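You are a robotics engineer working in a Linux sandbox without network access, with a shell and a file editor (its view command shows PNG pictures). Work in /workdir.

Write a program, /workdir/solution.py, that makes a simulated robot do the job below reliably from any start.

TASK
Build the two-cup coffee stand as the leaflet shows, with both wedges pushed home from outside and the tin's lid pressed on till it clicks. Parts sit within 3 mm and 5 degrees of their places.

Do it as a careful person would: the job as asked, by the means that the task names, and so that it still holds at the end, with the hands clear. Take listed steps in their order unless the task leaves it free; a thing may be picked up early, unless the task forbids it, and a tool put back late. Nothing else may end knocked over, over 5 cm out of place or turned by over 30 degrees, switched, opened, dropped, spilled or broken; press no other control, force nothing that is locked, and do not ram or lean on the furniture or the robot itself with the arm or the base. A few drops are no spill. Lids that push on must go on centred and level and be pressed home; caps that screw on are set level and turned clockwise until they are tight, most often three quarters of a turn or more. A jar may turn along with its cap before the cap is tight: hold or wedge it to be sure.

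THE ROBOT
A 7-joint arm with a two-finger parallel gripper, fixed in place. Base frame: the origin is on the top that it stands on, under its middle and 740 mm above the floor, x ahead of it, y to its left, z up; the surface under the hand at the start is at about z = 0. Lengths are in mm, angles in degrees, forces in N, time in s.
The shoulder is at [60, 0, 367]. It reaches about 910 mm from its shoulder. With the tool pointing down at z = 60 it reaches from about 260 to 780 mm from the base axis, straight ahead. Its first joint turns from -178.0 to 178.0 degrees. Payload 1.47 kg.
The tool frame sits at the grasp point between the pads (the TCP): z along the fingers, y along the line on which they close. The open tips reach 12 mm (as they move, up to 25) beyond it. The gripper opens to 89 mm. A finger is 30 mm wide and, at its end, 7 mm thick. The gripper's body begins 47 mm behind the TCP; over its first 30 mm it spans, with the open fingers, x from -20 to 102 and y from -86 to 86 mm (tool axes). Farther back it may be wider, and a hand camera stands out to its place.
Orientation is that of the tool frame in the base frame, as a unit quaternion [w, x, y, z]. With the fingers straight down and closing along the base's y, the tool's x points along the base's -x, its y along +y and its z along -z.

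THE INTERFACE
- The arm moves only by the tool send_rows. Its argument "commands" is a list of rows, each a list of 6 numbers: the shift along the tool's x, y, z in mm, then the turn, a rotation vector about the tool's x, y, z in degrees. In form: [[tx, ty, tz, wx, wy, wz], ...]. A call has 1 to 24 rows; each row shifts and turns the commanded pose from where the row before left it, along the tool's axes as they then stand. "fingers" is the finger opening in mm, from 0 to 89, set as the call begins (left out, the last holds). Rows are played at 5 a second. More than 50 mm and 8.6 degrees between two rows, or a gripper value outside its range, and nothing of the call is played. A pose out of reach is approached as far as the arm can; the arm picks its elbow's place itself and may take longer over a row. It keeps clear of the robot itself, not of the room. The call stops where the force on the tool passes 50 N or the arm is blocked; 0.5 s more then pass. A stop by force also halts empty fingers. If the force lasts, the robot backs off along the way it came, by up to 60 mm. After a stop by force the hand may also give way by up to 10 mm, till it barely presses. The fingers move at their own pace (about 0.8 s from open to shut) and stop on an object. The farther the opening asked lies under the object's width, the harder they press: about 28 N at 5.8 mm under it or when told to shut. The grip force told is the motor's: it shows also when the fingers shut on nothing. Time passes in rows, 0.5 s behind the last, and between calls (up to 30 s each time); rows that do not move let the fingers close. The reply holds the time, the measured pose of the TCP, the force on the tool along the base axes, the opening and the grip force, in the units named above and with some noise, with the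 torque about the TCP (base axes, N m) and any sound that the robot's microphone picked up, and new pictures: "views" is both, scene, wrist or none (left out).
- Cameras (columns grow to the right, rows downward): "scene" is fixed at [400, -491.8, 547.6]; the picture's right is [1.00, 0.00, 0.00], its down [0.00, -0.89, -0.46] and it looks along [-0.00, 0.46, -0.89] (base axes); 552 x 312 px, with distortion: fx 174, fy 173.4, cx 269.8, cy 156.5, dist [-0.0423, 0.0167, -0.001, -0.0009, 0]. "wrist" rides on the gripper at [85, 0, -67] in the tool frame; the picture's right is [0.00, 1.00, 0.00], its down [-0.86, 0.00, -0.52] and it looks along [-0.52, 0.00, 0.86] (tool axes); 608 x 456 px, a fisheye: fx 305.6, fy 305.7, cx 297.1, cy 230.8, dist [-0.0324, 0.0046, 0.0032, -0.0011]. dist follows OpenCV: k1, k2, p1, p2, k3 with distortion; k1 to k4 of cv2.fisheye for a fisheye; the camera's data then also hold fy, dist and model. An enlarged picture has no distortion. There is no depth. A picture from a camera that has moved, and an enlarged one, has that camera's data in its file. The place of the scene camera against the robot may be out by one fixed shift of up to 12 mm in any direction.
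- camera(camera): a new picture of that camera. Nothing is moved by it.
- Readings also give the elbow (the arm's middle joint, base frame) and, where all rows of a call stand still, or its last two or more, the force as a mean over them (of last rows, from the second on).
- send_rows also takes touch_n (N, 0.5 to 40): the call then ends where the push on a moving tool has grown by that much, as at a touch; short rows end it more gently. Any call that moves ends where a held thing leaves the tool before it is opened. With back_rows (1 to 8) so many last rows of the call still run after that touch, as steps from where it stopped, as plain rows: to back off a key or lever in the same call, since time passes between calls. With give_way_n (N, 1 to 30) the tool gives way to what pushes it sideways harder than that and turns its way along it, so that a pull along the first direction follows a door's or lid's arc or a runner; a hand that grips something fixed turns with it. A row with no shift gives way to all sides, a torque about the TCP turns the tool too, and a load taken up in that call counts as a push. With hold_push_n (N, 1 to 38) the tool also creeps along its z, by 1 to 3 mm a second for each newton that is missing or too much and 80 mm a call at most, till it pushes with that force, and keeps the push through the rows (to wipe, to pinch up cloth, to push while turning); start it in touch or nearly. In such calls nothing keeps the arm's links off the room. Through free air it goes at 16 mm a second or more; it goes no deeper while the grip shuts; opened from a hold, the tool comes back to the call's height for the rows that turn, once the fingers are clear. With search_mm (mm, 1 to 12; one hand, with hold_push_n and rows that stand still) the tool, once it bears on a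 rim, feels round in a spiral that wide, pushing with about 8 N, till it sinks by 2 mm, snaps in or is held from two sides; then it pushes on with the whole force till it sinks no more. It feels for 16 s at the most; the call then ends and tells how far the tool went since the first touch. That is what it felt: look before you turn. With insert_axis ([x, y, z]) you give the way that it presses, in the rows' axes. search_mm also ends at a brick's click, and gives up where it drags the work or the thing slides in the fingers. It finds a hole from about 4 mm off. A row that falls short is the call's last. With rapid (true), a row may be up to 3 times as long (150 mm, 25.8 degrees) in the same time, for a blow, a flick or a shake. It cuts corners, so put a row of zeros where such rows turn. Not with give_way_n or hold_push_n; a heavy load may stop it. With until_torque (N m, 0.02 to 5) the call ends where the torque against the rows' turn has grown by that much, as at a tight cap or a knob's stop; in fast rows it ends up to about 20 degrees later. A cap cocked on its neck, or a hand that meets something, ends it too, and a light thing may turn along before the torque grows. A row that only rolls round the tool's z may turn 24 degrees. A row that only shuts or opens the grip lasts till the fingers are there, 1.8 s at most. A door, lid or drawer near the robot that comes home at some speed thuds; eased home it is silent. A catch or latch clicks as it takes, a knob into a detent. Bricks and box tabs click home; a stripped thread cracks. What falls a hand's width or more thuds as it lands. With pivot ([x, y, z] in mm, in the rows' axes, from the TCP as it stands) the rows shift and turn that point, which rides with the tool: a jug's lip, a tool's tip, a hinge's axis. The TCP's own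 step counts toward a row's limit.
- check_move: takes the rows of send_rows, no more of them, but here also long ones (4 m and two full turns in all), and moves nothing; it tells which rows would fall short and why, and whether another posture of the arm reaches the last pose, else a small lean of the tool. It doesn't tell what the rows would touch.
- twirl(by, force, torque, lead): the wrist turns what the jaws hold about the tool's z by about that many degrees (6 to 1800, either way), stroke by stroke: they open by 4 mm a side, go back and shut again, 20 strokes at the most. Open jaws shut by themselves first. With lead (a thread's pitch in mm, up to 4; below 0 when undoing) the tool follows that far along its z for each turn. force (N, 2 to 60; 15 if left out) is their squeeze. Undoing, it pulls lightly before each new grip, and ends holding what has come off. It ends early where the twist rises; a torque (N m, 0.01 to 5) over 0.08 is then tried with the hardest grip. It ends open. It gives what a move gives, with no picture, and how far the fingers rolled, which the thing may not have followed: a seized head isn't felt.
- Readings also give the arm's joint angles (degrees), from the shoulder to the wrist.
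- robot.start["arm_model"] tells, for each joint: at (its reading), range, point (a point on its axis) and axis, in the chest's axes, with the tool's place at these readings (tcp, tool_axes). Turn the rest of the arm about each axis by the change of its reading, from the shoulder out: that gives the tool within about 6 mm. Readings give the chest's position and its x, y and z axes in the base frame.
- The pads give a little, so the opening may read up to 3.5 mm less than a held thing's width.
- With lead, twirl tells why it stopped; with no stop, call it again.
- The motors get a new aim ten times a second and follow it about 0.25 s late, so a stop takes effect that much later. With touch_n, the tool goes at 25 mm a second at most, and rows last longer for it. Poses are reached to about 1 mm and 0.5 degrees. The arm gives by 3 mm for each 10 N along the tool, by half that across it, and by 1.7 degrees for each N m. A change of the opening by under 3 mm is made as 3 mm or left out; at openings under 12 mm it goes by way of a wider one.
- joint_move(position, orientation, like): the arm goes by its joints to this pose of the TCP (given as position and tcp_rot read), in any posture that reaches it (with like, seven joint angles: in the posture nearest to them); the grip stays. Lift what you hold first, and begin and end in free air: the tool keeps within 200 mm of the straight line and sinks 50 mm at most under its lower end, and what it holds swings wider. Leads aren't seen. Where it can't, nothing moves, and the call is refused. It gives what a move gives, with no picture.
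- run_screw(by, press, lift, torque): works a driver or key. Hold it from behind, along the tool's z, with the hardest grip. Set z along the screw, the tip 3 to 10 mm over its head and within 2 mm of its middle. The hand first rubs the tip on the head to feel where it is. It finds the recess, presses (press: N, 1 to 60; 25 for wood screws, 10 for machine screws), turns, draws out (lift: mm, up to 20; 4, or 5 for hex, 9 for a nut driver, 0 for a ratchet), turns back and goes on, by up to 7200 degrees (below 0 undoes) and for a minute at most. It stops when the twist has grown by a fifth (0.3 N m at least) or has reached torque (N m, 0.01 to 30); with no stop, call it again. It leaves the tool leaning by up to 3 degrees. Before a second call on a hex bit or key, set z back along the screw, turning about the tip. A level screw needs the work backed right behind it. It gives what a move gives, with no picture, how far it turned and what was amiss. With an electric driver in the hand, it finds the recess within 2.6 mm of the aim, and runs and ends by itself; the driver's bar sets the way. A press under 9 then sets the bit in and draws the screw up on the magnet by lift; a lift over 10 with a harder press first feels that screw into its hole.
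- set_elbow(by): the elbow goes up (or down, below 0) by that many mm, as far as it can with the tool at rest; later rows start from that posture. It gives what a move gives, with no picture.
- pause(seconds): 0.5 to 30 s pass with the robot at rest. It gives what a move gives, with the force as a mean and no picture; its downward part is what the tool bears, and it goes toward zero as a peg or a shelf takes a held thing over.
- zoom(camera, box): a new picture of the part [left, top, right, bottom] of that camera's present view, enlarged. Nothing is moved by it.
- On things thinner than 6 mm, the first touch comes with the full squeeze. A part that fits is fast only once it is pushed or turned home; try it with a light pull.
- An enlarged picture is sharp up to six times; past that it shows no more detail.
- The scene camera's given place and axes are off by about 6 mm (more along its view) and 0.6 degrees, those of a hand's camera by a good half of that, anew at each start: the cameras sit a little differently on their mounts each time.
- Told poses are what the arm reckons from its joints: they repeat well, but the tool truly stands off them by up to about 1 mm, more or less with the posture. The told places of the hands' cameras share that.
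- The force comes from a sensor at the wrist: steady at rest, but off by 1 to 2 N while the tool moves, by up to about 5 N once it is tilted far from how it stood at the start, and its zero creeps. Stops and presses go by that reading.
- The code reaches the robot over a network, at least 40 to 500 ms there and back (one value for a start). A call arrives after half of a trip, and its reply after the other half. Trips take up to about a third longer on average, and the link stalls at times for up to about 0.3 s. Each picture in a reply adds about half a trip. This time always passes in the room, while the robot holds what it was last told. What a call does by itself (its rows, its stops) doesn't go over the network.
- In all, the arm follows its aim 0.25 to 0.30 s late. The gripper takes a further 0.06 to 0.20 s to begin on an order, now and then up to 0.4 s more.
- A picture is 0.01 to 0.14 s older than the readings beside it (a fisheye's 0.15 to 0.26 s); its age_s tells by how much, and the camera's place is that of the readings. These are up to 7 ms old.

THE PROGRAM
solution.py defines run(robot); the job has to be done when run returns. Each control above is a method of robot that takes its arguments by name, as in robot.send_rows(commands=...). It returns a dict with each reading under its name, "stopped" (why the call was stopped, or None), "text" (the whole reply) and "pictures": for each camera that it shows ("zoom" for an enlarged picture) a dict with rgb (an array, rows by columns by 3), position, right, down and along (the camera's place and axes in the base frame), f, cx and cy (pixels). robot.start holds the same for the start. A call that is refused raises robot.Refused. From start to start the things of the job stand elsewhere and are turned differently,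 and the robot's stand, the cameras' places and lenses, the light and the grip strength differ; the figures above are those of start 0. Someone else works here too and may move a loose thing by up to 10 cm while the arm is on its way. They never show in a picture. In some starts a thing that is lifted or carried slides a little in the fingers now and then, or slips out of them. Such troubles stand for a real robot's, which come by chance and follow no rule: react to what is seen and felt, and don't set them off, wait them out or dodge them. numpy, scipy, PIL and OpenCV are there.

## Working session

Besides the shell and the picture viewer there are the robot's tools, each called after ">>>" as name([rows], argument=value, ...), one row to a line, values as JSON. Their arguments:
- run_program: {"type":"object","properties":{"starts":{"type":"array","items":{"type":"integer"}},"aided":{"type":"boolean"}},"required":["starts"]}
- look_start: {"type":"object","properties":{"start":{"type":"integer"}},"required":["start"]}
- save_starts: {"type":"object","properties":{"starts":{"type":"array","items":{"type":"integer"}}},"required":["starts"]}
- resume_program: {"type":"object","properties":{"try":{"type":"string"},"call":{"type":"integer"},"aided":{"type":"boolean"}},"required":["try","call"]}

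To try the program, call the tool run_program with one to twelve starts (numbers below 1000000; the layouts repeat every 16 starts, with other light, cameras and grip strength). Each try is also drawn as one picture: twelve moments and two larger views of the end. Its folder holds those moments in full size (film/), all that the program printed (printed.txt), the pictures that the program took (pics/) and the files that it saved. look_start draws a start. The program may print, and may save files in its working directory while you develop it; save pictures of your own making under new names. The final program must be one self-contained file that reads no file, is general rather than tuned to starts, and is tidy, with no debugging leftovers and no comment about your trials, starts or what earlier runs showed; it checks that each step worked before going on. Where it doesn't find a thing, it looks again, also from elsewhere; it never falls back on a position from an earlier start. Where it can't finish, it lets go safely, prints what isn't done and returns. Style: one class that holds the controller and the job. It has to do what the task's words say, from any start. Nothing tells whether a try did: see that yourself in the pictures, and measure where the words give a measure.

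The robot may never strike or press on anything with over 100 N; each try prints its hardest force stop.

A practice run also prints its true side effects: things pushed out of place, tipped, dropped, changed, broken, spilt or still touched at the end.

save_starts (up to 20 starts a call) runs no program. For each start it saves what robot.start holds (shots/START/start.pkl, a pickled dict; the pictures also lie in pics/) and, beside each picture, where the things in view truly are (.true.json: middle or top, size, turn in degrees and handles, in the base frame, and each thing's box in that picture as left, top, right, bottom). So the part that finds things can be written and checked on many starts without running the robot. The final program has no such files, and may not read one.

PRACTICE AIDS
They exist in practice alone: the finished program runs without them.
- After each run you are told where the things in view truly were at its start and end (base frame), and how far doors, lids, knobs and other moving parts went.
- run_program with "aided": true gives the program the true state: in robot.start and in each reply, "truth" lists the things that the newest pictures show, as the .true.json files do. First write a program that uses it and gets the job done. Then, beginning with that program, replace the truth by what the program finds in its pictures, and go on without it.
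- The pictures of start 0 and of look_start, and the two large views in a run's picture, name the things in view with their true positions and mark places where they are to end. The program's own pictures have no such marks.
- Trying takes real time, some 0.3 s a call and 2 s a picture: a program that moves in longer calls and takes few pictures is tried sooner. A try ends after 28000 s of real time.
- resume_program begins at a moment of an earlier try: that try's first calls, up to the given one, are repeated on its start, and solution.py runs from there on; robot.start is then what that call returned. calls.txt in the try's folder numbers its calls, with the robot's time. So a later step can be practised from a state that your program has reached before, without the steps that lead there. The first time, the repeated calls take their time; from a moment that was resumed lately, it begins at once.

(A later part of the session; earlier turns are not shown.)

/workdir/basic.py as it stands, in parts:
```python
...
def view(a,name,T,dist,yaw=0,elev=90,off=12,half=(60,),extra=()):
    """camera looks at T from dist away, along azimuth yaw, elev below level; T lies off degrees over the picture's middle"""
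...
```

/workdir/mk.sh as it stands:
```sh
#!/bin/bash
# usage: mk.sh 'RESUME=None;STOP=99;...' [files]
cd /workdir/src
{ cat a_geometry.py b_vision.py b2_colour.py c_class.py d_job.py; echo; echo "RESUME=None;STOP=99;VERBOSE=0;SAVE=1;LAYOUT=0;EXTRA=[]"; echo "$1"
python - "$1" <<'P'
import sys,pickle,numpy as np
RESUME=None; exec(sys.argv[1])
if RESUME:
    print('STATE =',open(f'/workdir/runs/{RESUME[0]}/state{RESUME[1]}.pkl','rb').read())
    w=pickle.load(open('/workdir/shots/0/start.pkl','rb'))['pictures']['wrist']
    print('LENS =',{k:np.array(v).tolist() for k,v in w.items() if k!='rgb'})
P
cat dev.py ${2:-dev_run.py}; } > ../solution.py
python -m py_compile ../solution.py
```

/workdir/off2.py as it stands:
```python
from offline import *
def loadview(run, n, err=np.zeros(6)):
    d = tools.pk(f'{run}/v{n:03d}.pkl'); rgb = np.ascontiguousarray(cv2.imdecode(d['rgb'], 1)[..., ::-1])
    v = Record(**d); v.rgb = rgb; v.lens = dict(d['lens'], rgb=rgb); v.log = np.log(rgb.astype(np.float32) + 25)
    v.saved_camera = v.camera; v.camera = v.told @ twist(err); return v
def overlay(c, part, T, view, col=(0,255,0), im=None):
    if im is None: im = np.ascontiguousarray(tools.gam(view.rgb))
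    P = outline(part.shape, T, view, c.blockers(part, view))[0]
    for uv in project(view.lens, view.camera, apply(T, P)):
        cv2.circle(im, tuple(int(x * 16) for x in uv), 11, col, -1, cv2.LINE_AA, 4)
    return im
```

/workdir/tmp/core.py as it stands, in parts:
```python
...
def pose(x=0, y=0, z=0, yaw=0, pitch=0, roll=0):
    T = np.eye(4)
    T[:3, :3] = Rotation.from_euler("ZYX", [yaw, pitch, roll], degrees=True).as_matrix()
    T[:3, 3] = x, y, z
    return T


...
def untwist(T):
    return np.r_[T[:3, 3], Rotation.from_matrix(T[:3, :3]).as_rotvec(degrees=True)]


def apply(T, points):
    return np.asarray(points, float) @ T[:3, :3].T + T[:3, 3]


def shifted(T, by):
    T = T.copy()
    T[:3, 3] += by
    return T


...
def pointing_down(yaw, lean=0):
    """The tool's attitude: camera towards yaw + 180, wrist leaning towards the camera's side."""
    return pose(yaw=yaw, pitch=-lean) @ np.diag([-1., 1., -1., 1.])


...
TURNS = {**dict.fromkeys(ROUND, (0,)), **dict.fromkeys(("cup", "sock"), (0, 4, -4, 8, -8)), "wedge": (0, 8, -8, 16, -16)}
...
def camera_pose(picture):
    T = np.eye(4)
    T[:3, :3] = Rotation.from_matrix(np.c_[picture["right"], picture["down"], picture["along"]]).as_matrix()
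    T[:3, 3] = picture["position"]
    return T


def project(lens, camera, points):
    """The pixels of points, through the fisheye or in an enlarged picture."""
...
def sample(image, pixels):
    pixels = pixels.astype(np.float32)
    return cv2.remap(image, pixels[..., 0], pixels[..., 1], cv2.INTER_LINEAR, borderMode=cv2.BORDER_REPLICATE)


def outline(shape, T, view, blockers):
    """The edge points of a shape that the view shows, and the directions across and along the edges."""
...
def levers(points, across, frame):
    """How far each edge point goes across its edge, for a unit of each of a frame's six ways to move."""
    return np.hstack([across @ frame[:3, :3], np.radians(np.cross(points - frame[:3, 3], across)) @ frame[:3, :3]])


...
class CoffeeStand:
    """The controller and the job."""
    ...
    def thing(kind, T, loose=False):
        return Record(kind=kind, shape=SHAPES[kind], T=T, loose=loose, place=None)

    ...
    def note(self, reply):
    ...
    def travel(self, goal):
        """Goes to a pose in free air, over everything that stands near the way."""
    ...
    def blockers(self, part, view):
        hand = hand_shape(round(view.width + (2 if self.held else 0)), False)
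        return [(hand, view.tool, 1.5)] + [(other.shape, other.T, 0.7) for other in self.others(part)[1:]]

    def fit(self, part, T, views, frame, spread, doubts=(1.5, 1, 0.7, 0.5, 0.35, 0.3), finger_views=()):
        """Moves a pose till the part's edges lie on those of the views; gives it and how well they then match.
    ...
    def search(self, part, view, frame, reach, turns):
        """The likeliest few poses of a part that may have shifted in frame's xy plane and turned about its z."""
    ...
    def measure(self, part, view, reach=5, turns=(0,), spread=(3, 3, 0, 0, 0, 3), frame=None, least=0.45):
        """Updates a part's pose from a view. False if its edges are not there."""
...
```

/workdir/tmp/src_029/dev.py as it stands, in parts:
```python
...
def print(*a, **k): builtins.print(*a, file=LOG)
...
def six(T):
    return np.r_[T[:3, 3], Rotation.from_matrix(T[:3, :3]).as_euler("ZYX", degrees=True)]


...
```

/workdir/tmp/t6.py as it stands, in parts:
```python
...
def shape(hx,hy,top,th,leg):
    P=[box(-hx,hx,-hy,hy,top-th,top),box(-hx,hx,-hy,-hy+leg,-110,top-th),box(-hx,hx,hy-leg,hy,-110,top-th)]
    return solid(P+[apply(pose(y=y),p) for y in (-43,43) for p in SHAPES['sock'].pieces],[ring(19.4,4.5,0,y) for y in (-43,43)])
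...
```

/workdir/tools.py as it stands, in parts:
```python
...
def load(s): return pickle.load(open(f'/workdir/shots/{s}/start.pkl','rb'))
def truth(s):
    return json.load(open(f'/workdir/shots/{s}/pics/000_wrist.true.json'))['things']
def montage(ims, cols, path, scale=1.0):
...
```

```bash
cd /workdir && nproc && free -g | head -2 && python - <<'E'
import glob,collections,os
c=collections.Counter()
for f in glob.glob('runs/029_start*/f*.pkl'):
    c[os.path.basename(f)[4:-4]]+=1
print(c)
E
sed -n 1,60p runs/029_start6/log.txt | cut -c1-170
```

```text
2
               total        used        free      shared  buff/cache   available
Mem:               3           0           3           0           0           3
Counter({'dish': 157, 'wedge': 134, 'cup': 106, 'upright': 104, 'collar': 92, 'board': 58, 'base': 58, 'tin': 52, 'lid': 45, 'sock': 40, 'scoop': 39, 'crest': 34, 'rail': 30, 'full parts rack': 10, 'full sock rack': 10})
 cal [ 0.31 -4.12 -6.55  0.08  0.25  0.16] [ 314.3  -250.13   27.8    -0.42    0.      0.  ] 0.88 from [ 313.02 -242.81   27.8    -0.      0.      0.  ]
 v13 full parts rack ok 0.98 at [374.66  94.68  12.    -0.52   0.    -0.  ] d [-0.34  4.64  0.   -0.    0.   -0.51] (1.8s)
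 v14 full sock rack ok 0.72 at [ 458.8  -585.15  110.     -0.33   -0.      0.  ] d [ 1.01  2.22  0.    0.   -0.    2.35] (0.7s)
 v15 board ok 0.92 at [217.15  66.46  -0.     5.76  -0.    -0.  ] d [-2.43 -0.84 -0.   -0.   -0.   -0.92] (0.7s)
 v16 lid ok 0.97 at [ 198.25 -278.69    0.      1.31    0.      0.  ] d [-0.72  0.72  0.    0.    0.    0.24] (0.1s)
 v17 tin ok 0.89 at [ 108.81 -325.57    0.     -0.07   -0.      0.  ] d [-1.68 -0.96  0.    0.   -0.    0.08] (0.1s)
 v18 cup ok 0.90 at [ 188.38 -475.43    0.    -27.06   -0.      0.  ] d [-0.22  0.37  0.    0.   -0.   -1.22] (0.3s)
 v19 cup ok 0.94 at [ 170.73 -598.54    0.     16.65   -0.     -0.  ] d [-1.74 -0.29  0.   -0.   -0.   -1.2 ] (0.3s)
 v20 dish ok 0.86 at [ 286.56 -475.05    0.      2.96    0.      0.  ] d [-3.5   0.02  0.    0.    0.    0.03] (0.1s)
 v21 dish ok 0.97 at [ 265.46 -606.81    0.      0.15   -0.     -0.  ] d [-3.04 -1.6   0.   -0.   -0.    0.1 ] (0.1s)
 v22 collar ok 0.98 at [ 310.43 -711.46    0.     -0.15   -0.     -0.  ] d [ 0.04 -2.46  0.   -0.   -0.    0.11] (0.1s)
 v23 collar ok 0.96 at [ 219.67 -717.25    0.      1.85    0.      0.  ] d [-0.51 -2.12  0.    0.    0.   -0.01] (0.1s)
 v24 wedge ok 0.93 at [ 136.53 -257.67   -0.     97.97   -0.     -0.  ] d [-1.46  1.43 -0.   -0.   -0.    1.31] (0.5s)
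 v25 wedge ok 0.91 at [ 212.05 -106.59   -0.    -92.1    -0.     -0.  ] d [-0.7  -0.49 -0.   -0.    0.   -7.36] (0.5s)
  thing base [ 314.3 -250.1   15.3   -0.4]
  thing parts rack [414.7  94.3  11.   -0.5]
  thing rail [374.7  94.7  36.   -0.5]
  thing scoop [446.7 -18.   62.3  -0.5]
  thing crest [444.3  54.   42.   -0.5]
  thing upright [440.  129.1 116.   -0.5]
  thing upright [440.6 194.1 116.   -0.5]
  thing sock rack [ 458.8 -585.2   55.    -0.3]
  thing sock [ 432.1 -628.   117.5   -0.3]
  thing sock [ 432.5 -542.   117.5   -0.3]
  thing board [217.1  66.5   7.    5.8]
  thing lid [ 198.2 -278.7   14.     1.3]
  thing tin [ 108.8 -325.6   31.    -0.1]
  thing cup [ 179.1 -470.7   29.   -27.1]
  thing cup [ 160.7 -601.5   29.    16.6]
  thing dish [ 286.6 -475.1    7.5    3. ]
  thing dish [ 265.5 -606.8    7.5    0.2]
  thing collar [ 310.4 -711.5   10.5   -0.2]
  thing collar [ 219.7 -717.3   10.5    1.9]
  thing wedge [ 135.1 -247.6   11.9   98. ]
  thing wedge [ 211.7 -116.8   11.9  -92.1]
== 0 dish: call 70 t 115.9 cpu 44
 grip dish #8 lean 0 yaw 123 spin 0 room 12.5
 v26 dish ok 0.94 at [ 287.13 -475.89    0.      2.97    0.      0.  ] d [ 0.53 -0.86  0.    0.    0.    0.01] (0.1s)
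 v27 dish ok 0.64 at [ 286.96 -476.27    0.      2.98    0.      0.  ] d [-0.19 -0.37  0.    0.    0.    0.01] (0.0s)
 v28 dish ok 0.90 at [ 295.98 -169.07   74.33   -0.46    0.51    0.48] d [-0.34  0.    0.53  0.53  0.35 -0.  ] (0.3s)
 v29 base ok 0.80 at [ 313.75 -250.41   27.8    -0.42   -0.      0.  ] d [-0.55 -0.28 -0.    0.   -0.   -0.01] (0.0s)
 v30 dish ok 0.92 at [ 296.55 -169.67   42.8    -0.46   -0.12   -0.07] d [-0.12 -0.38  0.36 -0.06  0.01 -0.  ] (0.3s)
   #93 t144.5 send_ {'touch_n': 4} p[296.2, -169.0, 50.6] F[0.2, -0.1, 0.2] w69.2/27.0 q[-35, 15, 0, 164, -1, 1, 26] stopped in row 5: the force on the tool changed by as
  before press [-0.2   0.3   0.3  -0.04 -0.12 -0.07] (4,) {}
   #94 t145.6 send_ {'touch_n': 4} p[296.3, -169.0, 50.6] F[0.1, -0.1, -0.2] w69.2/27.6 q[-35, 15, 0, 164, -1, 1, 26] stopped in row 3: the force on the tool changed by a
  after press [-0.1   0.3   0.3  -0.04 -0.12 -0.07]
 v31 dish ok 0.99 at [ 296.2  -169.62   25.03   -0.41    0.19    0.28] d [-0.15  0.66  0.53  0.28  0.19  0.02] (0.1s)
  SEATED dish [-0.15  0.66  0.53  0.28  0.19  0.02] nominal [-0.15  0.66  0.53] []
== 1 dish: call 100 t 151.8 cpu 46
 grip dish #8 lean 0 yaw 120 spin 0 room 14.0
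 v32 dish ok 0.95 at [ 265.18 -606.98    0.      0.14    0.      0.  ] d [-0.28 -0.17  0.    0.    0.   -0.01] (0.1s)
 v33 dish ok 0.65 at [ 265.22 -607.27    0.      0.14    0.      0.  ] d [ 0.04 -0.29  0.    0.    0.    0.01] (0.0s)
 v34 dish ok 0.91 at [ 295.31 -260.26   73.52   -0.37    0.36    0.34] d [-0.09 -0.25  0.32  0.44  0.3  -0.  ] (0.3s)
 v35 base ok 0.91 at [ 314.26 -250.88   27.8    -0.41   -0.      0.  ] d [ 0.51 -0.47  0.    0.   -0.    0.01] (0.0s)
 v36 dish ok 0.95 at [ 295.66 -260.69   42.72   -0.27   -0.01   -0.08] d [-0.11 -0.27  0.29 -0.09 -0.02 -0.  ] (0.3s)
   #124 t182.5 send_ {'touch_n': 4} p[296.0, -260.1, 51.4] F[-0.1, 0.0, 0.9] w68.1/27.9 q[-48, 20, 0, 152, -1, 8, 13] stopped in row 5: the force on the tool changed by a
  before press [-0.35  0.13  0.32  0.14  0.04  0.08] (4,) {}
   #125 t183.8 send_ {'touch_n': 4} p[296.0, -260.1, 51.3] F[-0.2, 0.1, 0.6] w68.1/27.2 q[-48, 20, 0, 152, -1, 8, 13] stopped in row 4: the force on the tool changed by a
  after press [-0.35  0.13  0.22  0.14  0.04  0.08]
 v37 dish ok 0.98 at [ 295.63 -260.58   25.     -0.41    0.2     0.32] d [-0.55  0.16  0.5   0.32  0.2  -0.  ] (0.1s)
```

```bash
cd /workdir && cat > bench1.py <<'E'
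from off2 import *
import re,random
rng=np.random.default_rng(0)
def feats(c,part,T,view):
    P,ac,al=outline(part.shape,T,view,c.blockers(part,view))
    if len(P)<12: return None
    P,ac,al=apply(T,P),ac@T[:3,:3].T,al@T[:3,:3].T
    step=0.1; offs=np.arange(-3,3.01,step)
    def prof(ac,al,sides):
        lines=P[:,None]+offs[:,None]*ac[:,None]
        col=np.mean([sample(view.log,project(view.lens,view.camera,lines+s*al[:,None])) for s in sides],axis=0)
        blur=max(0.12,0.7*np.median(norm(P-view.camera[:3,3],axis=1))/view.lens['f'])/step
        sl=gaussian_filter1d(col,blur,axis=1,order=1)*blur*2.5
        li=sl.mean(2); return np.sqrt(li**2+3*((sl-li[...,None])**2).sum(2)).astype(np.float16)
    return dict(s1=prof(ac,al,(-.5,0,.5)),s2=prof(ac,al,(-1.5,-1,-.5,0,.5,1,1.5)),lev=levers(P,ac,pose(*apply(T,part.shape.middle))).astype(np.float32),px=np.median(norm(P-view.camera[:3,3],axis=1))/view.lens['f'])
out=[]
for r in sys.argv[2:]:
  r='runs/029_start'+r
  for f in sorted(glob.glob(r+'/f*.pkl')):
    d=tools.pk(f); n=int(os.path.basename(f)[1:4]); v=loadview(r,n); v.camera=v.saved_camera
    c=CoffeeStand(Record(start=tools.load(0))); c.things=[c.thing(k,T) for k,T,_ in v.things]; c.held=v.held
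    part=c.things[d['index']]
    if part.kind!=d['kind']: continue
    x=feats(c,part,d['T'],v)
    if x is None: continue
    out.append(dict(x,run=r,n=n,kind=d['kind'],pos=1,held=v.held,k=d['k'],a=d['a']))
    if d['kind']=='base' or rng.random()<0.4: continue
    a=rng.uniform(0,2*np.pi); dist=rng.uniform(18,35)
    part.T=shifted(d['T'],[dist*np.cos(a),dist*np.sin(a),0]); was=part.T
    c.measure(part,v,reach=8,turns=TURNS.get(part.kind,(0,))[:3],least=0)
    x=feats(c,part,part.T,v)
    if x is not None: out.append(dict(x,run=r,n=n,kind=d['kind'],pos=0,held=v.held,off=norm((part.T-d['T'])[:3,3])))
pickle.dump(out,open(sys.argv[1],'wb'))
E
(OMP_NUM_THREADS=1 timeout 560 python bench1.py tmp/b1.pkl 4 6 8 10 12 > tmp/b1.log 2>&1 &) ; sleep 3; OMP_NUM_THREADS=1 timeout 555 python bench1.py tmp/b2.pkl 1 5 7 9 11; cat tmp/b1.log; ls -la tmp/b?.pkl
```

```text
-rw-r--r-- 1 agent agent 46464590 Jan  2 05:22 tmp/b2.pkl
```

```bash
cd /workdir && sleep 20; ls -la tmp/b?.pkl; cat > bench2.py <<'E'
import pickle,numpy as np,collections
D=pickle.load(open('tmp/b1.pkl','rb'))+pickle.load(open('tmp/b2.pkl','rb'))
D=[d for d in D if d['pos'] or d['off']>6]
offs=np.arange(-3,3.01,.1)
def peaks(s,tol,th):
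    s=s.astype(np.float32); m=s[:,1:-1]
    pk=(m>s[:,:-2])&(m>=s[:,2:])&(np.abs(offs[1:-1])<=tol+.01)
    return (m*pk).max(1)
def old(d): return np.mean(peaks(d['s1'],.4,0)>.025)
def mk(key,th,tol=.4,rel=0):
    def f(d):
        s=peaks(d[key],tol,0)
        noise=np.percentile(d[key].astype(np.float32),30)
        t=th+rel*noise
        return np.mean(np.clip((s-t)/t,0,1))
    return f
S={'old':old,'s1_.04':mk('s1',.04),'s2_.02':mk('s2',.02),'s2_.03':mk('s2',.03),'s2_.05':mk('s2',.05),'s2rel':mk('s2',.0,.4,2),'s2rel3':mk('s2',.0,.4,3),'s2rel1':mk('s2',.01,.4,1.5)}
if __name__=='__main__':
  print('noise',np.percentile([np.percentile(d['s1'].astype('f'),30) for d in D],[5,50,95]),np.percentile([np.percentile(d['s2'].astype('f'),30) for d in D],[5,50,95]))
  for name,f in S.items():
    print(name); 
    sc=np.array([f(d) for d in D]); pos=np.array([d['pos'] for d in D])==1; kinds=np.array([d['kind'] for d in D])
    print('  ',' '.join(f"{k[:5]}:{np.percentile(sc[pos&(kinds==k)],5):.2f}/{np.median(sc[pos&(kinds==k)]):.2f}|{np.median(sc[~pos&(kinds==k)]):.2f}/{np.percentile(sc[~pos&(kinds==k)],97):.2f}" for k in sorted(set(kinds)) if (~pos&(kinds==k)).any() and 'rack' not in k))
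    th=np.percentile(sc[pos],4); print('   th',th.round(2),'neg above',np.mean(sc[~pos]>th).round(3))
E
python bench2.py
```

```text
-rw-r--r-- 1 agent agent 86520139 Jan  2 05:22 tmp/b1.pkl
-rw-r--r-- 1 agent agent 46464590 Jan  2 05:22 tmp/b2.pkl
noise [0.00552963 0.0137127  0.03262787] [0.00440805 0.01094818 0.02792786]
old
   board:0.75/0.89|0.57/0.82 colla:0.93/0.99|0.44/0.92 crest:0.90/0.99|0.82/0.95 cup:0.43/0.92|0.45/0.77 dish:0.68/0.95|0.29/0.79 lid:0.94/0.98|0.38/0.91 rail:0.88/0.97|0.57/0.94 scoop:0.89/0.98|0.76/0.89 sock:0.92/0.96|0.46/0.71 tin:0.89/0.97|0.66/0.92 uprig:0.50/0.91|0.56/0.79 wedge:0.92/0.99|0.51/0.83
   th 0.7 neg above 0.215
s1_.04
   board:0.74/0.89|0.24/0.66 colla:0.88/0.99|0.12/0.45 crest:0.54/0.98|0.45/0.77 cup:0.37/0.87|0.18/0.39 dish:0.58/0.89|0.12/0.28 lid:0.86/0.92|0.15/0.36 rail:0.88/0.97|0.36/0.92 scoop:0.78/0.93|0.36/0.52 sock:0.86/0.94|0.20/0.35 tin:0.80/0.96|0.19/0.53 uprig:0.27/0.88|0.34/0.55 wedge:0.90/0.97|0.28/0.57
   th 0.59 neg above 0.027
s2_.02
   board:0.75/0.90|0.38/0.74 colla:0.91/0.99|0.27/0.67 crest:0.65/0.98|0.59/0.83 cup:0.41/0.90|0.28/0.55 dish:0.62/0.94|0.21/0.48 lid:0.92/0.95|0.25/0.61 rail:0.89/0.97|0.47/0.94 scoop:0.83/0.97|0.55/0.73 sock:0.90/0.96|0.33/0.48 tin:0.82/0.96|0.39/0.67 uprig:0.38/0.91|0.47/0.67 wedge:0.92/0.99|0.38/0.65
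   th 0.64 neg above 0.074
s2_.03
   board:0.75/0.90|0.25/0.66 colla:0.90/0.99|0.16/0.41 crest:0.51/0.98|0.45/0.77 cup:0.37/0.88|0.19/0.40 dish:0.59/0.91|0.14/0.30 lid:0.88/0.93|0.17/0.37 rail:0.89/0.97|0.36/0.93 scoop:0.79/0.96|0.38/0.55 sock:0.87/0.95|0.21/0.37 tin:0.79/0.96|0.21/0.58 uprig:0.29/0.90|0.38/0.56 wedge:0.91/0.98|0.30/0.57
   th 0.6 neg above 0.027
s2_.05
   board:0.74/0.90|0.16/0.60 colla:0.88/0.98|0.09/0.21 crest:0.38/0.98|0.38/0.71 cup:0.33/0.86|0.12/0.31 dish:0.55/0.87|0.08/0.20 lid:0.81/0.87|0.10/0.25 rail:0.89/0.97|0.31/0.93 scoop:0.70/0.89|0.22/0.42 sock:0.83/0.92|0.13/0.27 tin:0.75/0.95|0.11/0.46 uprig:0.20/0.85|0.27/0.40 wedge:0.87/0.97|0.23/0.55
   th 0.54 neg above 0.031
s2rel
   board:0.73/0.89|0.30/0.63 colla:0.90/0.99|0.41/0.50 crest:0.51/0.98|0.49/0.77 cup:0.48/0.87|0.34/0.43 dish:0.61/0.94|0.35/0.47 lid:0.93/0.96|0.39/0.58 rail:0.89/0.97|0.35/0.93 scoop:0.78/0.96|0.39/0.54 sock:0.90/0.96|0.40/0.48 tin:0.78/0.96|0.38/0.52 uprig:0.32/0.87|0.35/0.49 wedge:0.92/0.99|0.49/0.68
   th 0.55 neg above 0.071
s2rel3
   board:0.62/0.83|0.19/0.59 colla:0.89/0.99|0.25/0.35 crest:0.40/0.98|0.41/0.72 cup:0.40/0.85|0.21/0.34 dish:0.51/0.92|0.22/0.30 lid:0.88/0.93|0.28/0.43 rail:0.89/0.97|0.30/0.93 scoop:0.72/0.91|0.27/0.46 sock:0.87/0.95|0.29/0.38 tin:0.76/0.95|0.22/0.43 uprig:0.24/0.81|0.26/0.42 wedge:0.91/0.98|0.36/0.61
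   th 0.47 neg above 0.051
s2rel1
   board:0.74/0.89|0.24/0.62 colla:0.90/0.99|0.26/0.38 crest:0.49/0.98|0.45/0.75 cup:0.38/0.86|0.25/0.39 dish:0.59/0.92|0.22/0.35 lid:0.91/0.94|0.25/0.45 rail:0.89/0.97|0.34/0.93 scoop:0.78/0.95|0.36/0.49 sock:0.89/0.96|0.29/0.39 tin:0.78/0.96|0.28/0.47 uprig:0.28/0.87|0.34/0.47 wedge:0.91/0.99|0.38/0.61
   th 0.55 neg above 0.031
```

```bash
cd /workdir && cat > bench3.py <<'E'
from bench2 import *
def ev(d,th=.045): return np.clip(peaks(d['s1'],.4,0)/th-1,0,1)
def lev(d,mix,th=.045):
    J=d['lev'][:,[0,1,5]]*[3,3,3]
    h=(J@np.linalg.inv(J.T@J+1.0*np.eye(3))*J).sum(1)
    w=(1-mix)/len(h)+mix*h/h.sum()
    return w@ev(d,th)
pos=np.array([d['pos'] for d in D])==1; kinds=np.array([d['kind'] for d in D])
for name,f in {'0':lambda d:lev(d,0),'.5':lambda d:lev(d,.5),'1':lambda d:lev(d,1)}.items():
    sc=np.array([f(d) for d in D]); print(name)
    print('  ',' '.join(f"{k[:5]}:{np.percentile(sc[pos&(kinds==k)],5):.2f}/{np.median(sc[pos&(kinds==k)]):.2f}|{np.median(sc[~pos&(kinds==k)]):.2f}/{np.percentile(sc[~pos&(kinds==k)],97):.2f}" for k in sorted(set(kinds)) if (~pos&(kinds==k)).any() and 'rack' not in k))
sc=np.array([lev(d,.5) for d in D])
for d,s in zip(D,sc):
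    if d['pos'] and s<.62: print('P',d['run'][14:],d['n'],d['kind'],'held' if d['held'] else '',round(s,2),len(d['s1']),'r0' if d['k'].get('reach')==0 else '',end=' | ')
print()
for d,s in zip(D,sc):
    if not d['pos'] and s>.5: print('N',d['run'][14:],d['n'],d['kind'],'held' if d['held'] else '',round(s,2),len(d['s1']),round(d['off']),end=' | ')
E
python bench3.py
```

```text
0
   board:0.74/0.89|0.20/0.64 colla:0.87/0.99|0.11/0.35 crest:0.50/0.98|0.42/0.75 cup:0.36/0.87|0.17/0.36 dish:0.57/0.88|0.11/0.25 lid:0.84/0.91|0.14/0.32 rail:0.88/0.96|0.35/0.92 scoop:0.75/0.91|0.31/0.48 sock:0.85/0.93|0.18/0.31 tin:0.79/0.96|0.15/0.51 uprig:0.23/0.87|0.32/0.50 wedge:0.89/0.97|0.26/0.56
.5
   board:0.73/0.88|0.20/0.61 colla:0.90/0.99|0.11/0.36 crest:0.45/0.95|0.40/0.68 cup:0.40/0.83|0.17/0.37 dish:0.58/0.88|0.11/0.25 lid:0.84/0.91|0.14/0.34 rail:0.80/0.96|0.34/0.82 scoop:0.72/0.88|0.32/0.49 sock:0.80/0.92|0.18/0.34 tin:0.79/0.96|0.16/0.51 uprig:0.23/0.85|0.30/0.51 wedge:0.88/0.96|0.24/0.53
1
   board:0.71/0.88|0.20/0.58 colla:0.91/0.99|0.11/0.36 crest:0.41/0.93|0.37/0.61 cup:0.44/0.81|0.17/0.38 dish:0.57/0.87|0.10/0.25 lid:0.84/0.91|0.14/0.36 rail:0.68/0.95|0.32/0.74 scoop:0.68/0.85|0.29/0.46 sock:0.77/0.93|0.17/0.37 tin:0.79/0.96|0.16/0.50 uprig:0.22/0.83|0.29/0.50 wedge:0.87/0.96|0.22/0.51
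P 4 13 full parts rack  0.61 2301  | P 6 13 full parts rack  0.46 2321  | P 6 27 dish  0.61 362 r0 | P 6 47 dish held 0.5 185 r0 | P 6 51 cup  0.62 360 r0 | P 6 52 cup held 0.59 349  | P 6 53 dish held 0.4 183 r0 | P 6 126 upright held 0.62 245 r0 | P 8 13 full parts rack  0.5 2326  | P 8 67 scoop  0.62 116  | P 8 120 collar  0.01 309  | P 10 13 full parts rack  0.57 2324  | P 10 67 scoop  0.58 116  | P 10 120 crest held 0.56 84  | P 10 124 crest  0.22 168  | P 10 125 crest  0.23 136 r0 | P 12 13 full parts rack  0.36 2294  | P 12 28 dish held 0.61 330  | P 12 62 cup  0.62 358 r0 | P 12 64 dish held 0.54 171 r0 | P 12 69 cup held 0.62 344  | P 12 75 tin held 0.59 260  | P 12 77 tin held 0.61 276  | P 12 93 upright held 0.58 267  | P 12 95 upright held 0.53 264  | P 12 96 upright held 0.56 275  | P 12 98 upright held 0.52 302  | P 12 102 upright  0.22 204  | P 12 105 upright held 0.61 368  | P 12 107 upright held 0.61 413  | P 12 108 upright  0.3 393  | P 12 109 upright  0.22 320  | P 12 110 upright  0.18 572  | P 12 111 upright  0.22 632  | P 12 112 upright  0.18 569  | P 12 113 upright  0.19 505  | P 12 114 upright  0.24 653  | P 12 115 upright  0.24 569  | P 1 13 full parts rack  0.53 2306  | P 1 28 dish held 0.59 342  | P 1 30 dish held 0.6 342  | P 1 43 wedge held 0.46 118  | P 5 13 full parts rack  0.38 1958  | P 5 53 cup  0.3 180  | P 5 56 cup  0.32 173  | P 5 59 cup  0.34 172  | P 5 62 cup  0.32 178  | P 5 65 cup  0.21 147  | P 5 68 cup  0.32 173  | P 7 13 full parts rack  0.55 2316  | P 9 13 full parts rack  0.53 2302  | P 9 27 dish  0.01 356 r0 | P 9 28 dish  0.0 356  | P 9 36 dish  0.47 214  | P 9 43 dish  0.42 208  | P 9 46 dish  0.48 227  | P 11 13 full parts rack  0.59 2320  | 
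N 4 71 tin held 0.59 22 19 | N 4 86 rail  0.81 309 29 | N 4 94 board  0.51 702 16 | N 6 41 wedge  0.69 65 29 | N 6 105 rail  0.84 302 16 | N 6 126 upright held 0.53 236 13 | N 8 47 dish held 1.0 14 25 | N 8 89 rail held 0.51 300 21 | N 8 102 wedge  0.62 75 18 | N 8 109 wedge  0.53 107 18 | N 10 100 board  0.62 597 15 | N 10 102 board held 0.62 590 10 | N 10 119 crest  0.51 136 19 | N 10 120 crest held 0.7 82 18 | N 10 122 crest held 0.67 189 18 | N 10 127 crest held 0.5 82 19 | N 12 99 upright held 0.53 193 15 | N 1 41 wedge  0.53 244 10 | N 7 96 board  0.54 610 23 | N 11 39 wedge  0.52 161 16 | N 11 71 tin held 0.5 20 18 | N 11 87 rail  0.67 324 30 | N 11 90 rail  0.68 300 24 | N 11 112 crest  0.58 134 20 | N 11 114 crest held 0.55 38 30 | 
```

```bash
cd /workdir && python - <<'E'
from off2 import *
r='runs/029_start6'
np.set_printoptions(precision=5)
v=loadview(r,30); print({k:x for k,x in v.lens.items() if k!='rgb'})
s=tools.load(3); print({k:x for k,x in s.items() if k not in('pictures','arm_model','text')})
M=[]
for n in range(1,130):
    d=tools.pk(f'{r}/v{n:03d}.pkl')
    if d['lens'].get('model')=='fisheye': M.append(untwist(inv(d['tool'])@d['told']))
print(np.array(M))
print(tools.truth(3)[:3])
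E
head -c 1500 runs/029_start6/calls.txt
```

```text
{'position': array([ 339.8, -244.5,  138.9]), 'right': array([-0.87  , -0.4931, -0.0014]), 'down': array([-0.4247,  0.7479,  0.5102]), 'along': array([-0.2505,  0.4446, -0.8601]), 'f': 711.7, 'cx': 305.7, 'cy': 76.1, 'age_s': 0.216}
{'stopped': None, 't': 0.0, 'position': [323.5, -164.1, 302.1], 'tcp_rot': [0.0, 0.0, 1.0, 0.0], 'force': [0.0, 0.0, 0.0], 'moment': [0.0, 0.0, 0.0], 'gripper_width': 88.8, 'finger_force': 0.0, 'joint angles': [-53.6, -32.3, 19.8, 148.9, 11.8, 62.3, 137.7], 'elbow': [6.0, 103.0, 641.0], 'chest position': [-0.2, 0.2, 366.9], 'chest axes': [[1.0, -0.0002, 0.0], [0.0002, 1.0, 0.0], [0.0, 0.0, 1.0]]}
[[ 87.56682  -0.13467 -69.82903 -24.29563 -24.44821  87.67538]
 [ 87.56211  -0.57616 -69.64944 -24.45187 -24.4194   87.61471]
 [ 87.64844  -0.59098 -69.92548 -24.47526 -24.33344  87.60668]
 [ 88.26147  -0.11236 -69.68723 -24.47024 -24.37898  87.63514]]
[{'name': 'drip dish', 'centre': [300.0, -479.0, 8.0], 'size': [70.0, 70.0, 15.0], 'yaw': -98.0, 'tilt': 0, 'foot_top_z': [0.0, 15.0], 'box': [58, 113, 105, 169]}, {'name': 'enamel cup', 'centre': [88.0, -462.0, 29.0], 'size': [56.0, 77.0, 58.0], 'yaw': -67.0, 'tilt': 0, 'foot_top_z': [0.0, 58.0], 'box': [21, -49, 123, 53]}, {'name': 'stand upright', 'centre': [440.0, 195.0, 116.0], 'size': [18.0, 58.0, 219.0], 'yaw': -90.0, 'tilt': 0, 'foot_top_z': [6.0, 225.0], 'box': [500, 213, 601, 334]}]
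1 1.0 s send_rows
2 2.0 s send_rows
3 4.9 s joint_move
4 5.9 s send_rows
5 6.0 s camera
6 7.2 s send_rows
7 9.3 s joint_move
8 10.3 s send_rows
9 10.3 s camera
10 11.5 s send_rows
11 12.9 s joint_move
12 13.9 s send_rows
13 14.0 s camera
14 15.2 s send_rows
15 17.2 s joint_move
16 19.0 s send_rows
17 19.1 s camera
18 22.4 s send_rows
19 26.0 s joint_move
20 27.2 s send_rows
21 27.3 s zoom
22 27.4 s zoom
23 28.6 s send_rows
24 31.3 s joint_move
25 32.5 s send_rows
26 32.6 s zoom
27 32.7 s zoom
28 34.0 s send_rows
29 35.8 s joint_move
30 37.0 s send_rows
31 37.1 s zoom
32 37.2 s zoom
33 38.5 s send_rows
34 41.6 s joint_move
35 42.8 s send_rows
36 42.9 s zoom
37 43.0 s zoom
38 65.1 s send_rows
39 68.5 s joint_move
40 68.5 s zoom
41 74.2 s joint_move
42 75.1 s send_rows
43 75.2 s zoom
44 79.8 s send_rows
45 82.1 s joint_move
46 83.1 s send_rows
47 83.1 s zoom
48 85.3 s send_rows
49 87.8 s joint_move
50 88.8 s send_rows
51 88.8 s zoom
52 90.7 s joint_move
53 90.7 s zoom
54 93.8 s joint_move
55 93.9 s zoom
56 97.0 s joint_move
57 97.1 s zoom
58 99.7 s joint_move
59 99.8 s zoom
60 101.5 s joint_move
61 101.6 s zoom
62 104.1 s joint_move
63 104.2 s zoom
64 106.6 s joint_move
65 106.7 s zoom
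66 110.8 s joint_move
67 110.8 s zoom
68 114.2 s joint_move
69 114.3 s zoom
70 115.9 s send_rows
71 117.9 s send_rows
72 120.0 s joint_move
73 121.2 s send_rows
74 121.3 s zoom
75 121.5 s check_move
76 124.7 s send_rows
77 126.7 s send_rows
78 126.8 s zoom
79 128.8 s send_rows
80 130.0 s send_rows
```

```bash
cd /workdir && cat > src/dev_x4.py <<'E'

def run(robot):
    c = CoffeeStand(robot)
    np.set_printoptions(precision=3)
    print(untwist(c.mounts[0]))
    for yaw in (150, 200, 100):
        c.travel(shifted(pointing_down(yaw), [350, -150 - yaw, 300]))
        print("move", c.reply["position"], c.reply["tcp_rot"], untwist(inv(c.aim) @ c.tool))
        for i in range(4):
            r = robot.zoom(camera="wrist", box=[200, 100, 300, 200]) if i % 2 else robot.camera(camera="wrist")
            p = list(r["pictures"].values())[0]
            if i < 2: print(list(r))
            if i % 2 == 0: print("  ", untwist(inv(c.tool) @ camera_pose(p)), p["position"])
            else: print("  z", p["position"])
        for i in range(3):
            r = robot.send_rows(commands=[[0] * 6], views="wrist"); c.note(r)
            print("  s", r["position"], r["tcp_rot"], untwist(inv(c.tool) @ camera_pose(r["pictures"]["wrist"])))
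E
./mk.sh '' dev_x4.py
```

```text
(no output)
```

>>> run_program(starts=[3])

```text
start 3: the program ran to its end; ended at 26 s after 30 calls; force stops 0; side effects: none; picture: runs/031_start3/film.png
truly, at the start (base frame, mm): drip dish middle [300.0, -479.0, 8.0], turned -98.0 degrees; enamel cup middle [88.0, -462.0, 29.0], turned -67.0 degrees; stand upright middle [440.0, 195.0, 116.0], turned -90.0 degrees; locking wedge middle [123.0, -173.0, 12.0], turned -68.0 degrees; brass collar middle [233.0, -695.0, 11.0], turned -86.0 degrees; flannel coffee sock middle [433.0, -542.0, 72.0], turned -90.0 degrees; drip dish middle [251.0, -589.0, 8.0], turned -106.0 degrees; enamel cup middle [121.0, -567.0, 29.0], turned -98.0 degrees; stand upright middle [440.0, 130.0, 116.0], turned -90.0 degrees; locking wedge middle [186.0, -195.0, 12.0], turned 61.0 degrees; brass collar middle [375.0, -719.0, 11.0], turned -104.0 degrees; flannel coffee sock middle [433.0, -628.0, 72.0], turned -90.0 degrees; name rail middle [375.0, 95.0, 36.0], turned -90.0 degrees; stand top board middle [234.0, 112.0, 7.0], turned -105.0 degrees; painted crest middle [445.0, 55.0, 42.0], turned -90.0 degrees; wooden coffee scoop middle [448.0, -17.0, 62.0], turned -90.0 degrees
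truly, at the end (base frame, mm): drip dish middle [300.0, -479.0, 8.0], turned -98.0 degrees; enamel cup middle [88.0, -462.0, 29.0], turned -67.0 degrees; stand upright middle [440.0, 195.0, 116.0], turned -90.0 degrees; locking wedge middle [123.0, -173.0, 12.0], turned -68.0 degrees; brass collar middle [233.0, -695.0, 11.0], turned -86.0 degrees; flannel coffee sock middle [433.0, -542.0, 72.0], turned -90.0 degrees; drip dish middle [251.0, -589.0, 8.0], turned -106.0 degrees; enamel cup middle [121.0, -567.0, 29.0], turned -98.0 degrees; stand upright middle [440.0, 130.0, 116.0], turned -90.0 degrees; locking wedge middle [186.0, -195.0, 12.0], turned 61.0 degrees; brass collar middle [375.0, -719.0, 11.0], turned -104.0 degrees; flannel coffee sock middle [433.0, -628.0, 72.0], turned -90.0 degrees; name rail middle [375.0, 95.0, 36.0], turned -90.0 degrees; stand top board middle [234.0, 112.0, 7.0], turned -105.0 degrees; painted crest middle [445.0, 55.0, 42.0], turned -90.0 degrees; wooden coffee scoop middle [448.0, -17.0, 62.0], turned -90.0 degrees
```

```bash
cd /workdir && cut -c1-260 runs/031_start3/log.txt
```

```text
[ 87.5    -0.3   -69.7   -24.402 -24.336  87.645]
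move [349.4, -299.8, 299.6] [-0.002, 0.966, -0.257, 0.0] [-0.62   0.127  0.4    0.221 -0.059 -0.204]
['stopped', 'text', 'taken', 'pictures']
   [ 87.707  -0.523 -69.889 -24.419 -24.405  87.624] [ 425.7 -343.2  369.4]
['stopped', 'text', '5.26 times; it has an f, cx and cy of its own', 'pictures']
  z [ 425.7 -343.2  369.6]
   [ 87.707  -0.523 -70.089 -24.412 -24.389  87.628] [ 425.7 -343.2  369.6]
  z [ 425.7 -343.2  369.6]
  s [349.5, -299.8, 299.8] [-0.002, 0.966, -0.257, 0.0] [ 87.707  -0.523 -69.889 -24.415 -24.394  87.626]
  s [349.5, -299.8, 299.8] [-0.002, 0.966, -0.257, 0.0] [ 87.707  -0.523 -69.889 -24.416 -24.392  87.623]
  s [349.5, -299.8, 299.8] [-0.002, 0.966, -0.257, 0.0] [ 87.707  -0.523 -69.889 -24.416 -24.391  87.627]
move [349.5, -349.6, 299.7] [-0.002, 0.985, 0.173, 0.001] [-0.333 -0.547  0.3    0.206  0.153  0.077]
['stopped', 'text', 'taken', 'pictures']
   [ 87.774  -0.094 -69.567 -24.449 -24.445  87.644] [ 431.9 -319.9  369.5]
['stopped', 'text', '5.26 times; it has an f, cx and cy of its own', 'pictures']
  z [ 431.9 -319.9  369.6]
   [ 87.741  -0.001 -69.667 -24.454 -24.423  87.651] [ 431.9 -320.   369.6]
  z [ 431.9 -320.   369.7]
  s [349.6, -349.7, 299.9] [-0.001, 0.985, 0.173, 0.001] [ 87.656   0.009 -69.597 -24.353 -24.49   87.622]
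  s [349.6, -349.7, 299.9] [-0.001, 0.985, 0.173, 0.001] [ 87.656   0.009 -69.497 -24.352 -24.494  87.624]
  s [349.6, -349.7, 299.9] [-0.001, 0.985, 0.173, 0.001] [ 87.656   0.009 -69.597 -24.352 -24.494  87.624]
move [349.5, -249.9, 300.3] [-0.001, 0.766, -0.643, 0.002] [-0.185  0.475 -0.3    0.235  0.102  0.022]
['stopped', 'text', 'taken', 'pictures']
   [ 87.769  -0.401 -69.543 -24.456 -24.482  87.621] [ 364.8 -336.2  370. ]
['stopped', 'text', '5.26 times; it has an f, cx and cy of its own', 'pictures']
  z [ 364.9 -336.3  370. ]
   [ 87.885  -0.482 -69.542 -24.46  -24.482  87.621] [ 364.9 -336.3  370. ]
  z [ 364.9 -336.3  370. ]
  s [349.6, -250.0, 300.3] [-0.001, 0.766, -0.643, 0.002] [ 87.671  -0.418 -69.543 -24.456 -24.482  87.621]
  s [349.6, -250.0, 300.3] [-0.001, 0.766, -0.643, 0.002] [ 87.769  -0.401 -69.543 -24.456 -24.482  87.621]
  s [349.6, -250.0, 300.3] [-0.001, 0.766, -0.643, 0.002] [ 87.671  -0.418 -69.543 -24.458 -24.48   87.622]
```

```bash
cd /workdir && python - <<'E'
import re,glob,collections,numpy as np
np.set_printoptions(precision=1,suppress=True,linewidth=220)
R=collections.defaultdict(list); S=collections.defaultdict(list)
for f in sorted(glob.glob('runs/029_start*/log.txt')):
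    for l in open(f):
        if l.startswith('== '): kind=l.split()[2].strip(':')
        if 'before press' in l: b=np.array(re.search(r'\[(.*?)\]',l).group(1).split(),float)
        if 'after press' in l: a=np.array(re.search(r'\[(.*?)\]',l).group(1).split(),float); R[kind].append((b[2],a[2]))
        if 'SEATED' in l: S[kind].append(np.array(re.search(r'\[(.*?)\]',l).group(1).split(),float))
for k,v in R.items(): print(k,' '.join(f'{b:.1f}>{a:.1f}' for b,a in v))
for k,v in S.items(): v=np.array(v); print(k,len(v),'med',np.median(v,0),'max',np.abs(v).max(0))
E
```

```text
dish -1.9>-2.3 -1.5>-1.7 -0.7>-0.7 0.3>0.3 -0.1>-0.1 0.1>0.1 0.1>0.1 -0.1>0.0 0.1>0.1 0.4>0.4 0.3>0.3 0.1>0.1 0.3>0.3 0.3>0.2 0.1>0.1 0.2>0.2 -0.4>-0.4 0.3>0.2
cup 0.3>0.2 1.5>1.5 0.3>0.3 0.7>0.4 2.5>2.2 -0.5>-0.7 1.0>1.0 0.6>0.6 0.6>0.6 1.1>0.9 0.6>0.6 0.9>0.6 1.0>1.0 0.9>0.7
tin 0.6>0.5 0.2>0.1 1.2>0.9 0.5>0.4 0.6>0.5 0.7>0.7 0.1>0.1
scoop 0.6>0.6 -0.1>-0.1 3.1>3.1 0.1>0.0 0.7>0.7 1.3>1.3 1.4>1.4
lid 1.7>-1.3 1.4>-1.6 2.1>-0.7 2.2>-0.3 2.0>-1.1 2.0>-0.4 1.8>-0.9
upright -1.7>-2.5 -1.2>-11.5 -1.1>-1.9 -2.2>-3.0 -0.9>-1.7 6.6>5.8 11.9>10.9 -1.5>-2.3 -0.8>-10.1 -1.3>-2.6 -1.4>-1.6 -1.4>-1.0 -1.3>-1.2 -2.0>-2.2 -1.1>-0.8
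rail -1.3>-1.2 -1.7>-1.8 -1.3>-1.1 -1.5>-1.7 -1.7>-1.4 -1.1>-1.0
board -1.1>-1.1 -1.1>-0.8 -0.8>-0.8 -0.8>-0.8 -1.2>-1.2
crest 1.1>0.4 1.0>0.6 0.7>0.5 0.5>0.4
collar -0.6>-2.9 -0.7>-3.0 -0.7>-2.2 -0.8>-1.8 -0.3>-2.1 -0.3>-0.9 -0.8>-0.9 -0.6>-2.2
sock -0.1>-0.1 -1.3>-1.4 0.3>0.3 -0.8>-0.9 0.6>0.4 -0.8>-1.1 0.6>0.6 -1.0>-1.0
dish 18 med [-0.  -0.1  0.3  0.1  0.  -0. ] max [1.8 0.7 0.7 0.3 0.3 0.1]
cup 14 med [-0.7 -0.5  0.9 -0.1  0.   0.1] max [3.3 1.3 1.1 0.3 0.3 2.4]
tin 7 med [-0.6 -0.1  0.7  0.2  0.1  0.1] max [1.2 0.8 1.1 0.6 0.3 0.2]
scoop 7 med [ 0.4 -0.3  0.3 -0.4  0.5 -0.5] max [8.6 4.5 0.5 0.5 0.8 0.7]
lid 7 med [ 0.4  0.1  0.   0.1 -0.1 -0. ] max [1.1 1.  0.4 0.2 0.2 0.1]
upright 13 med [-0.6  0.1 -0.5  0.   0.3 -0. ] max [2.4 1.  0.9 0.4 0.6 0.4]
rail 6 med [ 0.   0.9 -0.1  0.4  0.   0. ] max [0.3 1.2 0.3 0.5 0.  0.2]
board 5 med [-0.1 -0.3 -1.1  0.1 -0.1 -0.1] max [1.  0.8 1.4 0.5 0.6 0.1]
wedge 10 med [-0.1 -0.5 -0.3 -0.   0.1 -0.1] max [0.8 1.2 0.8 0.3 0.6 0.6]
crest 4 med [0.2 0.5 0.4 0.  0.2 0.1] max [0.4 0.7 0.5 0.1 0.4 0.2]
collar 8 med [ 0.1  0.   0.6  0.  -0.   0. ] max [0.9 1.  0.9 0.4 0.1 0. ]
sock 8 med [ 0.1 -0.3 -0.4 -0.   0.1  0.2] max [1.3 1.1 0.7 0.  0.3 0.3]
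```

```bash
cd /workdir && grep -n "cup" runs/029_start6/log.txt | cut -c1-150 | sed -n 5,14p; python - <<'E'
from off2 import *
cal=tools.pk('tmp/cal.pkl'); r='runs/029_start6'; ims=[]
for n in (44,46):
    f=glob.glob(f'{r}/f{n:03d}*.pkl')[0]; d=tools.pk(f); v=loadview(r,n,cal[r]); print(d['kind'])
E
ls runs/029_start6 | grep cup
```

```text
74:== 3 cup: call 178 t 256.4 cpu 50
75: grip cup #0 lean 0 yaw -27 spin 0 room 25.0
76: v44 cup ok 0.88 at [ 186.53 -474.79    0.    -27.8     0.      0.  ] d [-1.94 -0.28  0.    0.    0.   -0.74] (0.3s)
77: v45 cup ok 0.91 at [ 186.65 -474.85    0.    -27.5    -0.      0.  ] d [ 0.13  0.    0.    0.   -0.    0.3 ] (0.0s)
78: v46 cup ok 0.84 at [ 298.68 -171.42   84.9    -0.27   -1.18   -0.19] d [ 1.52  0.11  0.29 -0.07 -0.98  0.01] (0.3s)
80: v48 cup ok 0.84 at [ 298.1  -170.83   53.62   -0.25   -0.34    0.13] d [ 0.47 -0.03 -0.25 -0.02 -0.3   0.03] (0.3s)
85: v49 cup ok 0.95 at [ 295.6  -169.83   29.1    -0.54    0.08    0.11] d [-0.65 -0.46  0.97  0.11  0.08 -0.13] (0.1s)
86:  SEATED cup [-0.65 -0.46  0.97  0.11  0.08 -0.13] nominal [-1.23  0.91  1.5 ] []
87:== 4 cup: call 209 t 297.9 cpu 51
88: grip cup #0 lean 0 yaw 17 spin 0 room 25.0
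cup
cup
f018cup.jpg
f018cup.pkl
f019cup.jpg
f019cup.pkl
f044cup.jpg
f044cup.pkl
f045cup.jpg
f045cup.pkl
f046cup.jpg
f046cup.pkl
f048cup.jpg
f048cup.pkl
f049cup.jpg
f049cup.pkl
f050cup.jpg
f050cup.pkl
f051cup.jpg
f051cup.pkl
f052cup.jpg
f052cup.pkl
f054cup.jpg
f054cup.pkl
f055cup.jpg
f055cup.pkl
```

```bash
cd /workdir && python - <<'E'
from off2 import *
cal=tools.pk('tmp/cal.pkl'); r='runs/029_start6'; ims=[]
for n in (44,46):
    f=glob.glob(f'{r}/f{n:03d}*.pkl')[0]; d=tools.pk(f); v=loadview(r,n,cal[r])
    c=CoffeeStand(Record(start=tools.load(0))); c.things=[c.thing(k,T) for k,T,_ in v.things]; c.held=v.held; part=c.things[d['index']]
    part.T=d['T']; T,s=c.fit(part,part.T,[v],pose(*apply(part.T,part.shape.middle)),(3,3,3*v.held,0,0,3))
    print(six(T),s); s=1.5
    im=np.ascontiguousarray(tools.gam(v.rgb)); im=cv2.resize(im,None,fx=s,fy=s,interpolation=cv2.INTER_CUBIC)
    P=outline(part.shape,T,v,c.blockers(part,v))[0]
    for uv in project(v.lens,v.camera,apply(T,P)): cv2.circle(im,tuple(int(((x+.5)*s-.5)*16) for x in uv),14,(255,0,0),-1,cv2.LINE_AA,4)
    ims.append(im)
tools.montage(ims,2,'tmp/a.png',1)
E
```

```text
[ 186.96 -475.65    0.    -27.07    0.      0.  ] 0.9152542372881356
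[ 298.78 -171.79   84.56    0.71   -1.18   -0.19] 0.8080229226361032
```

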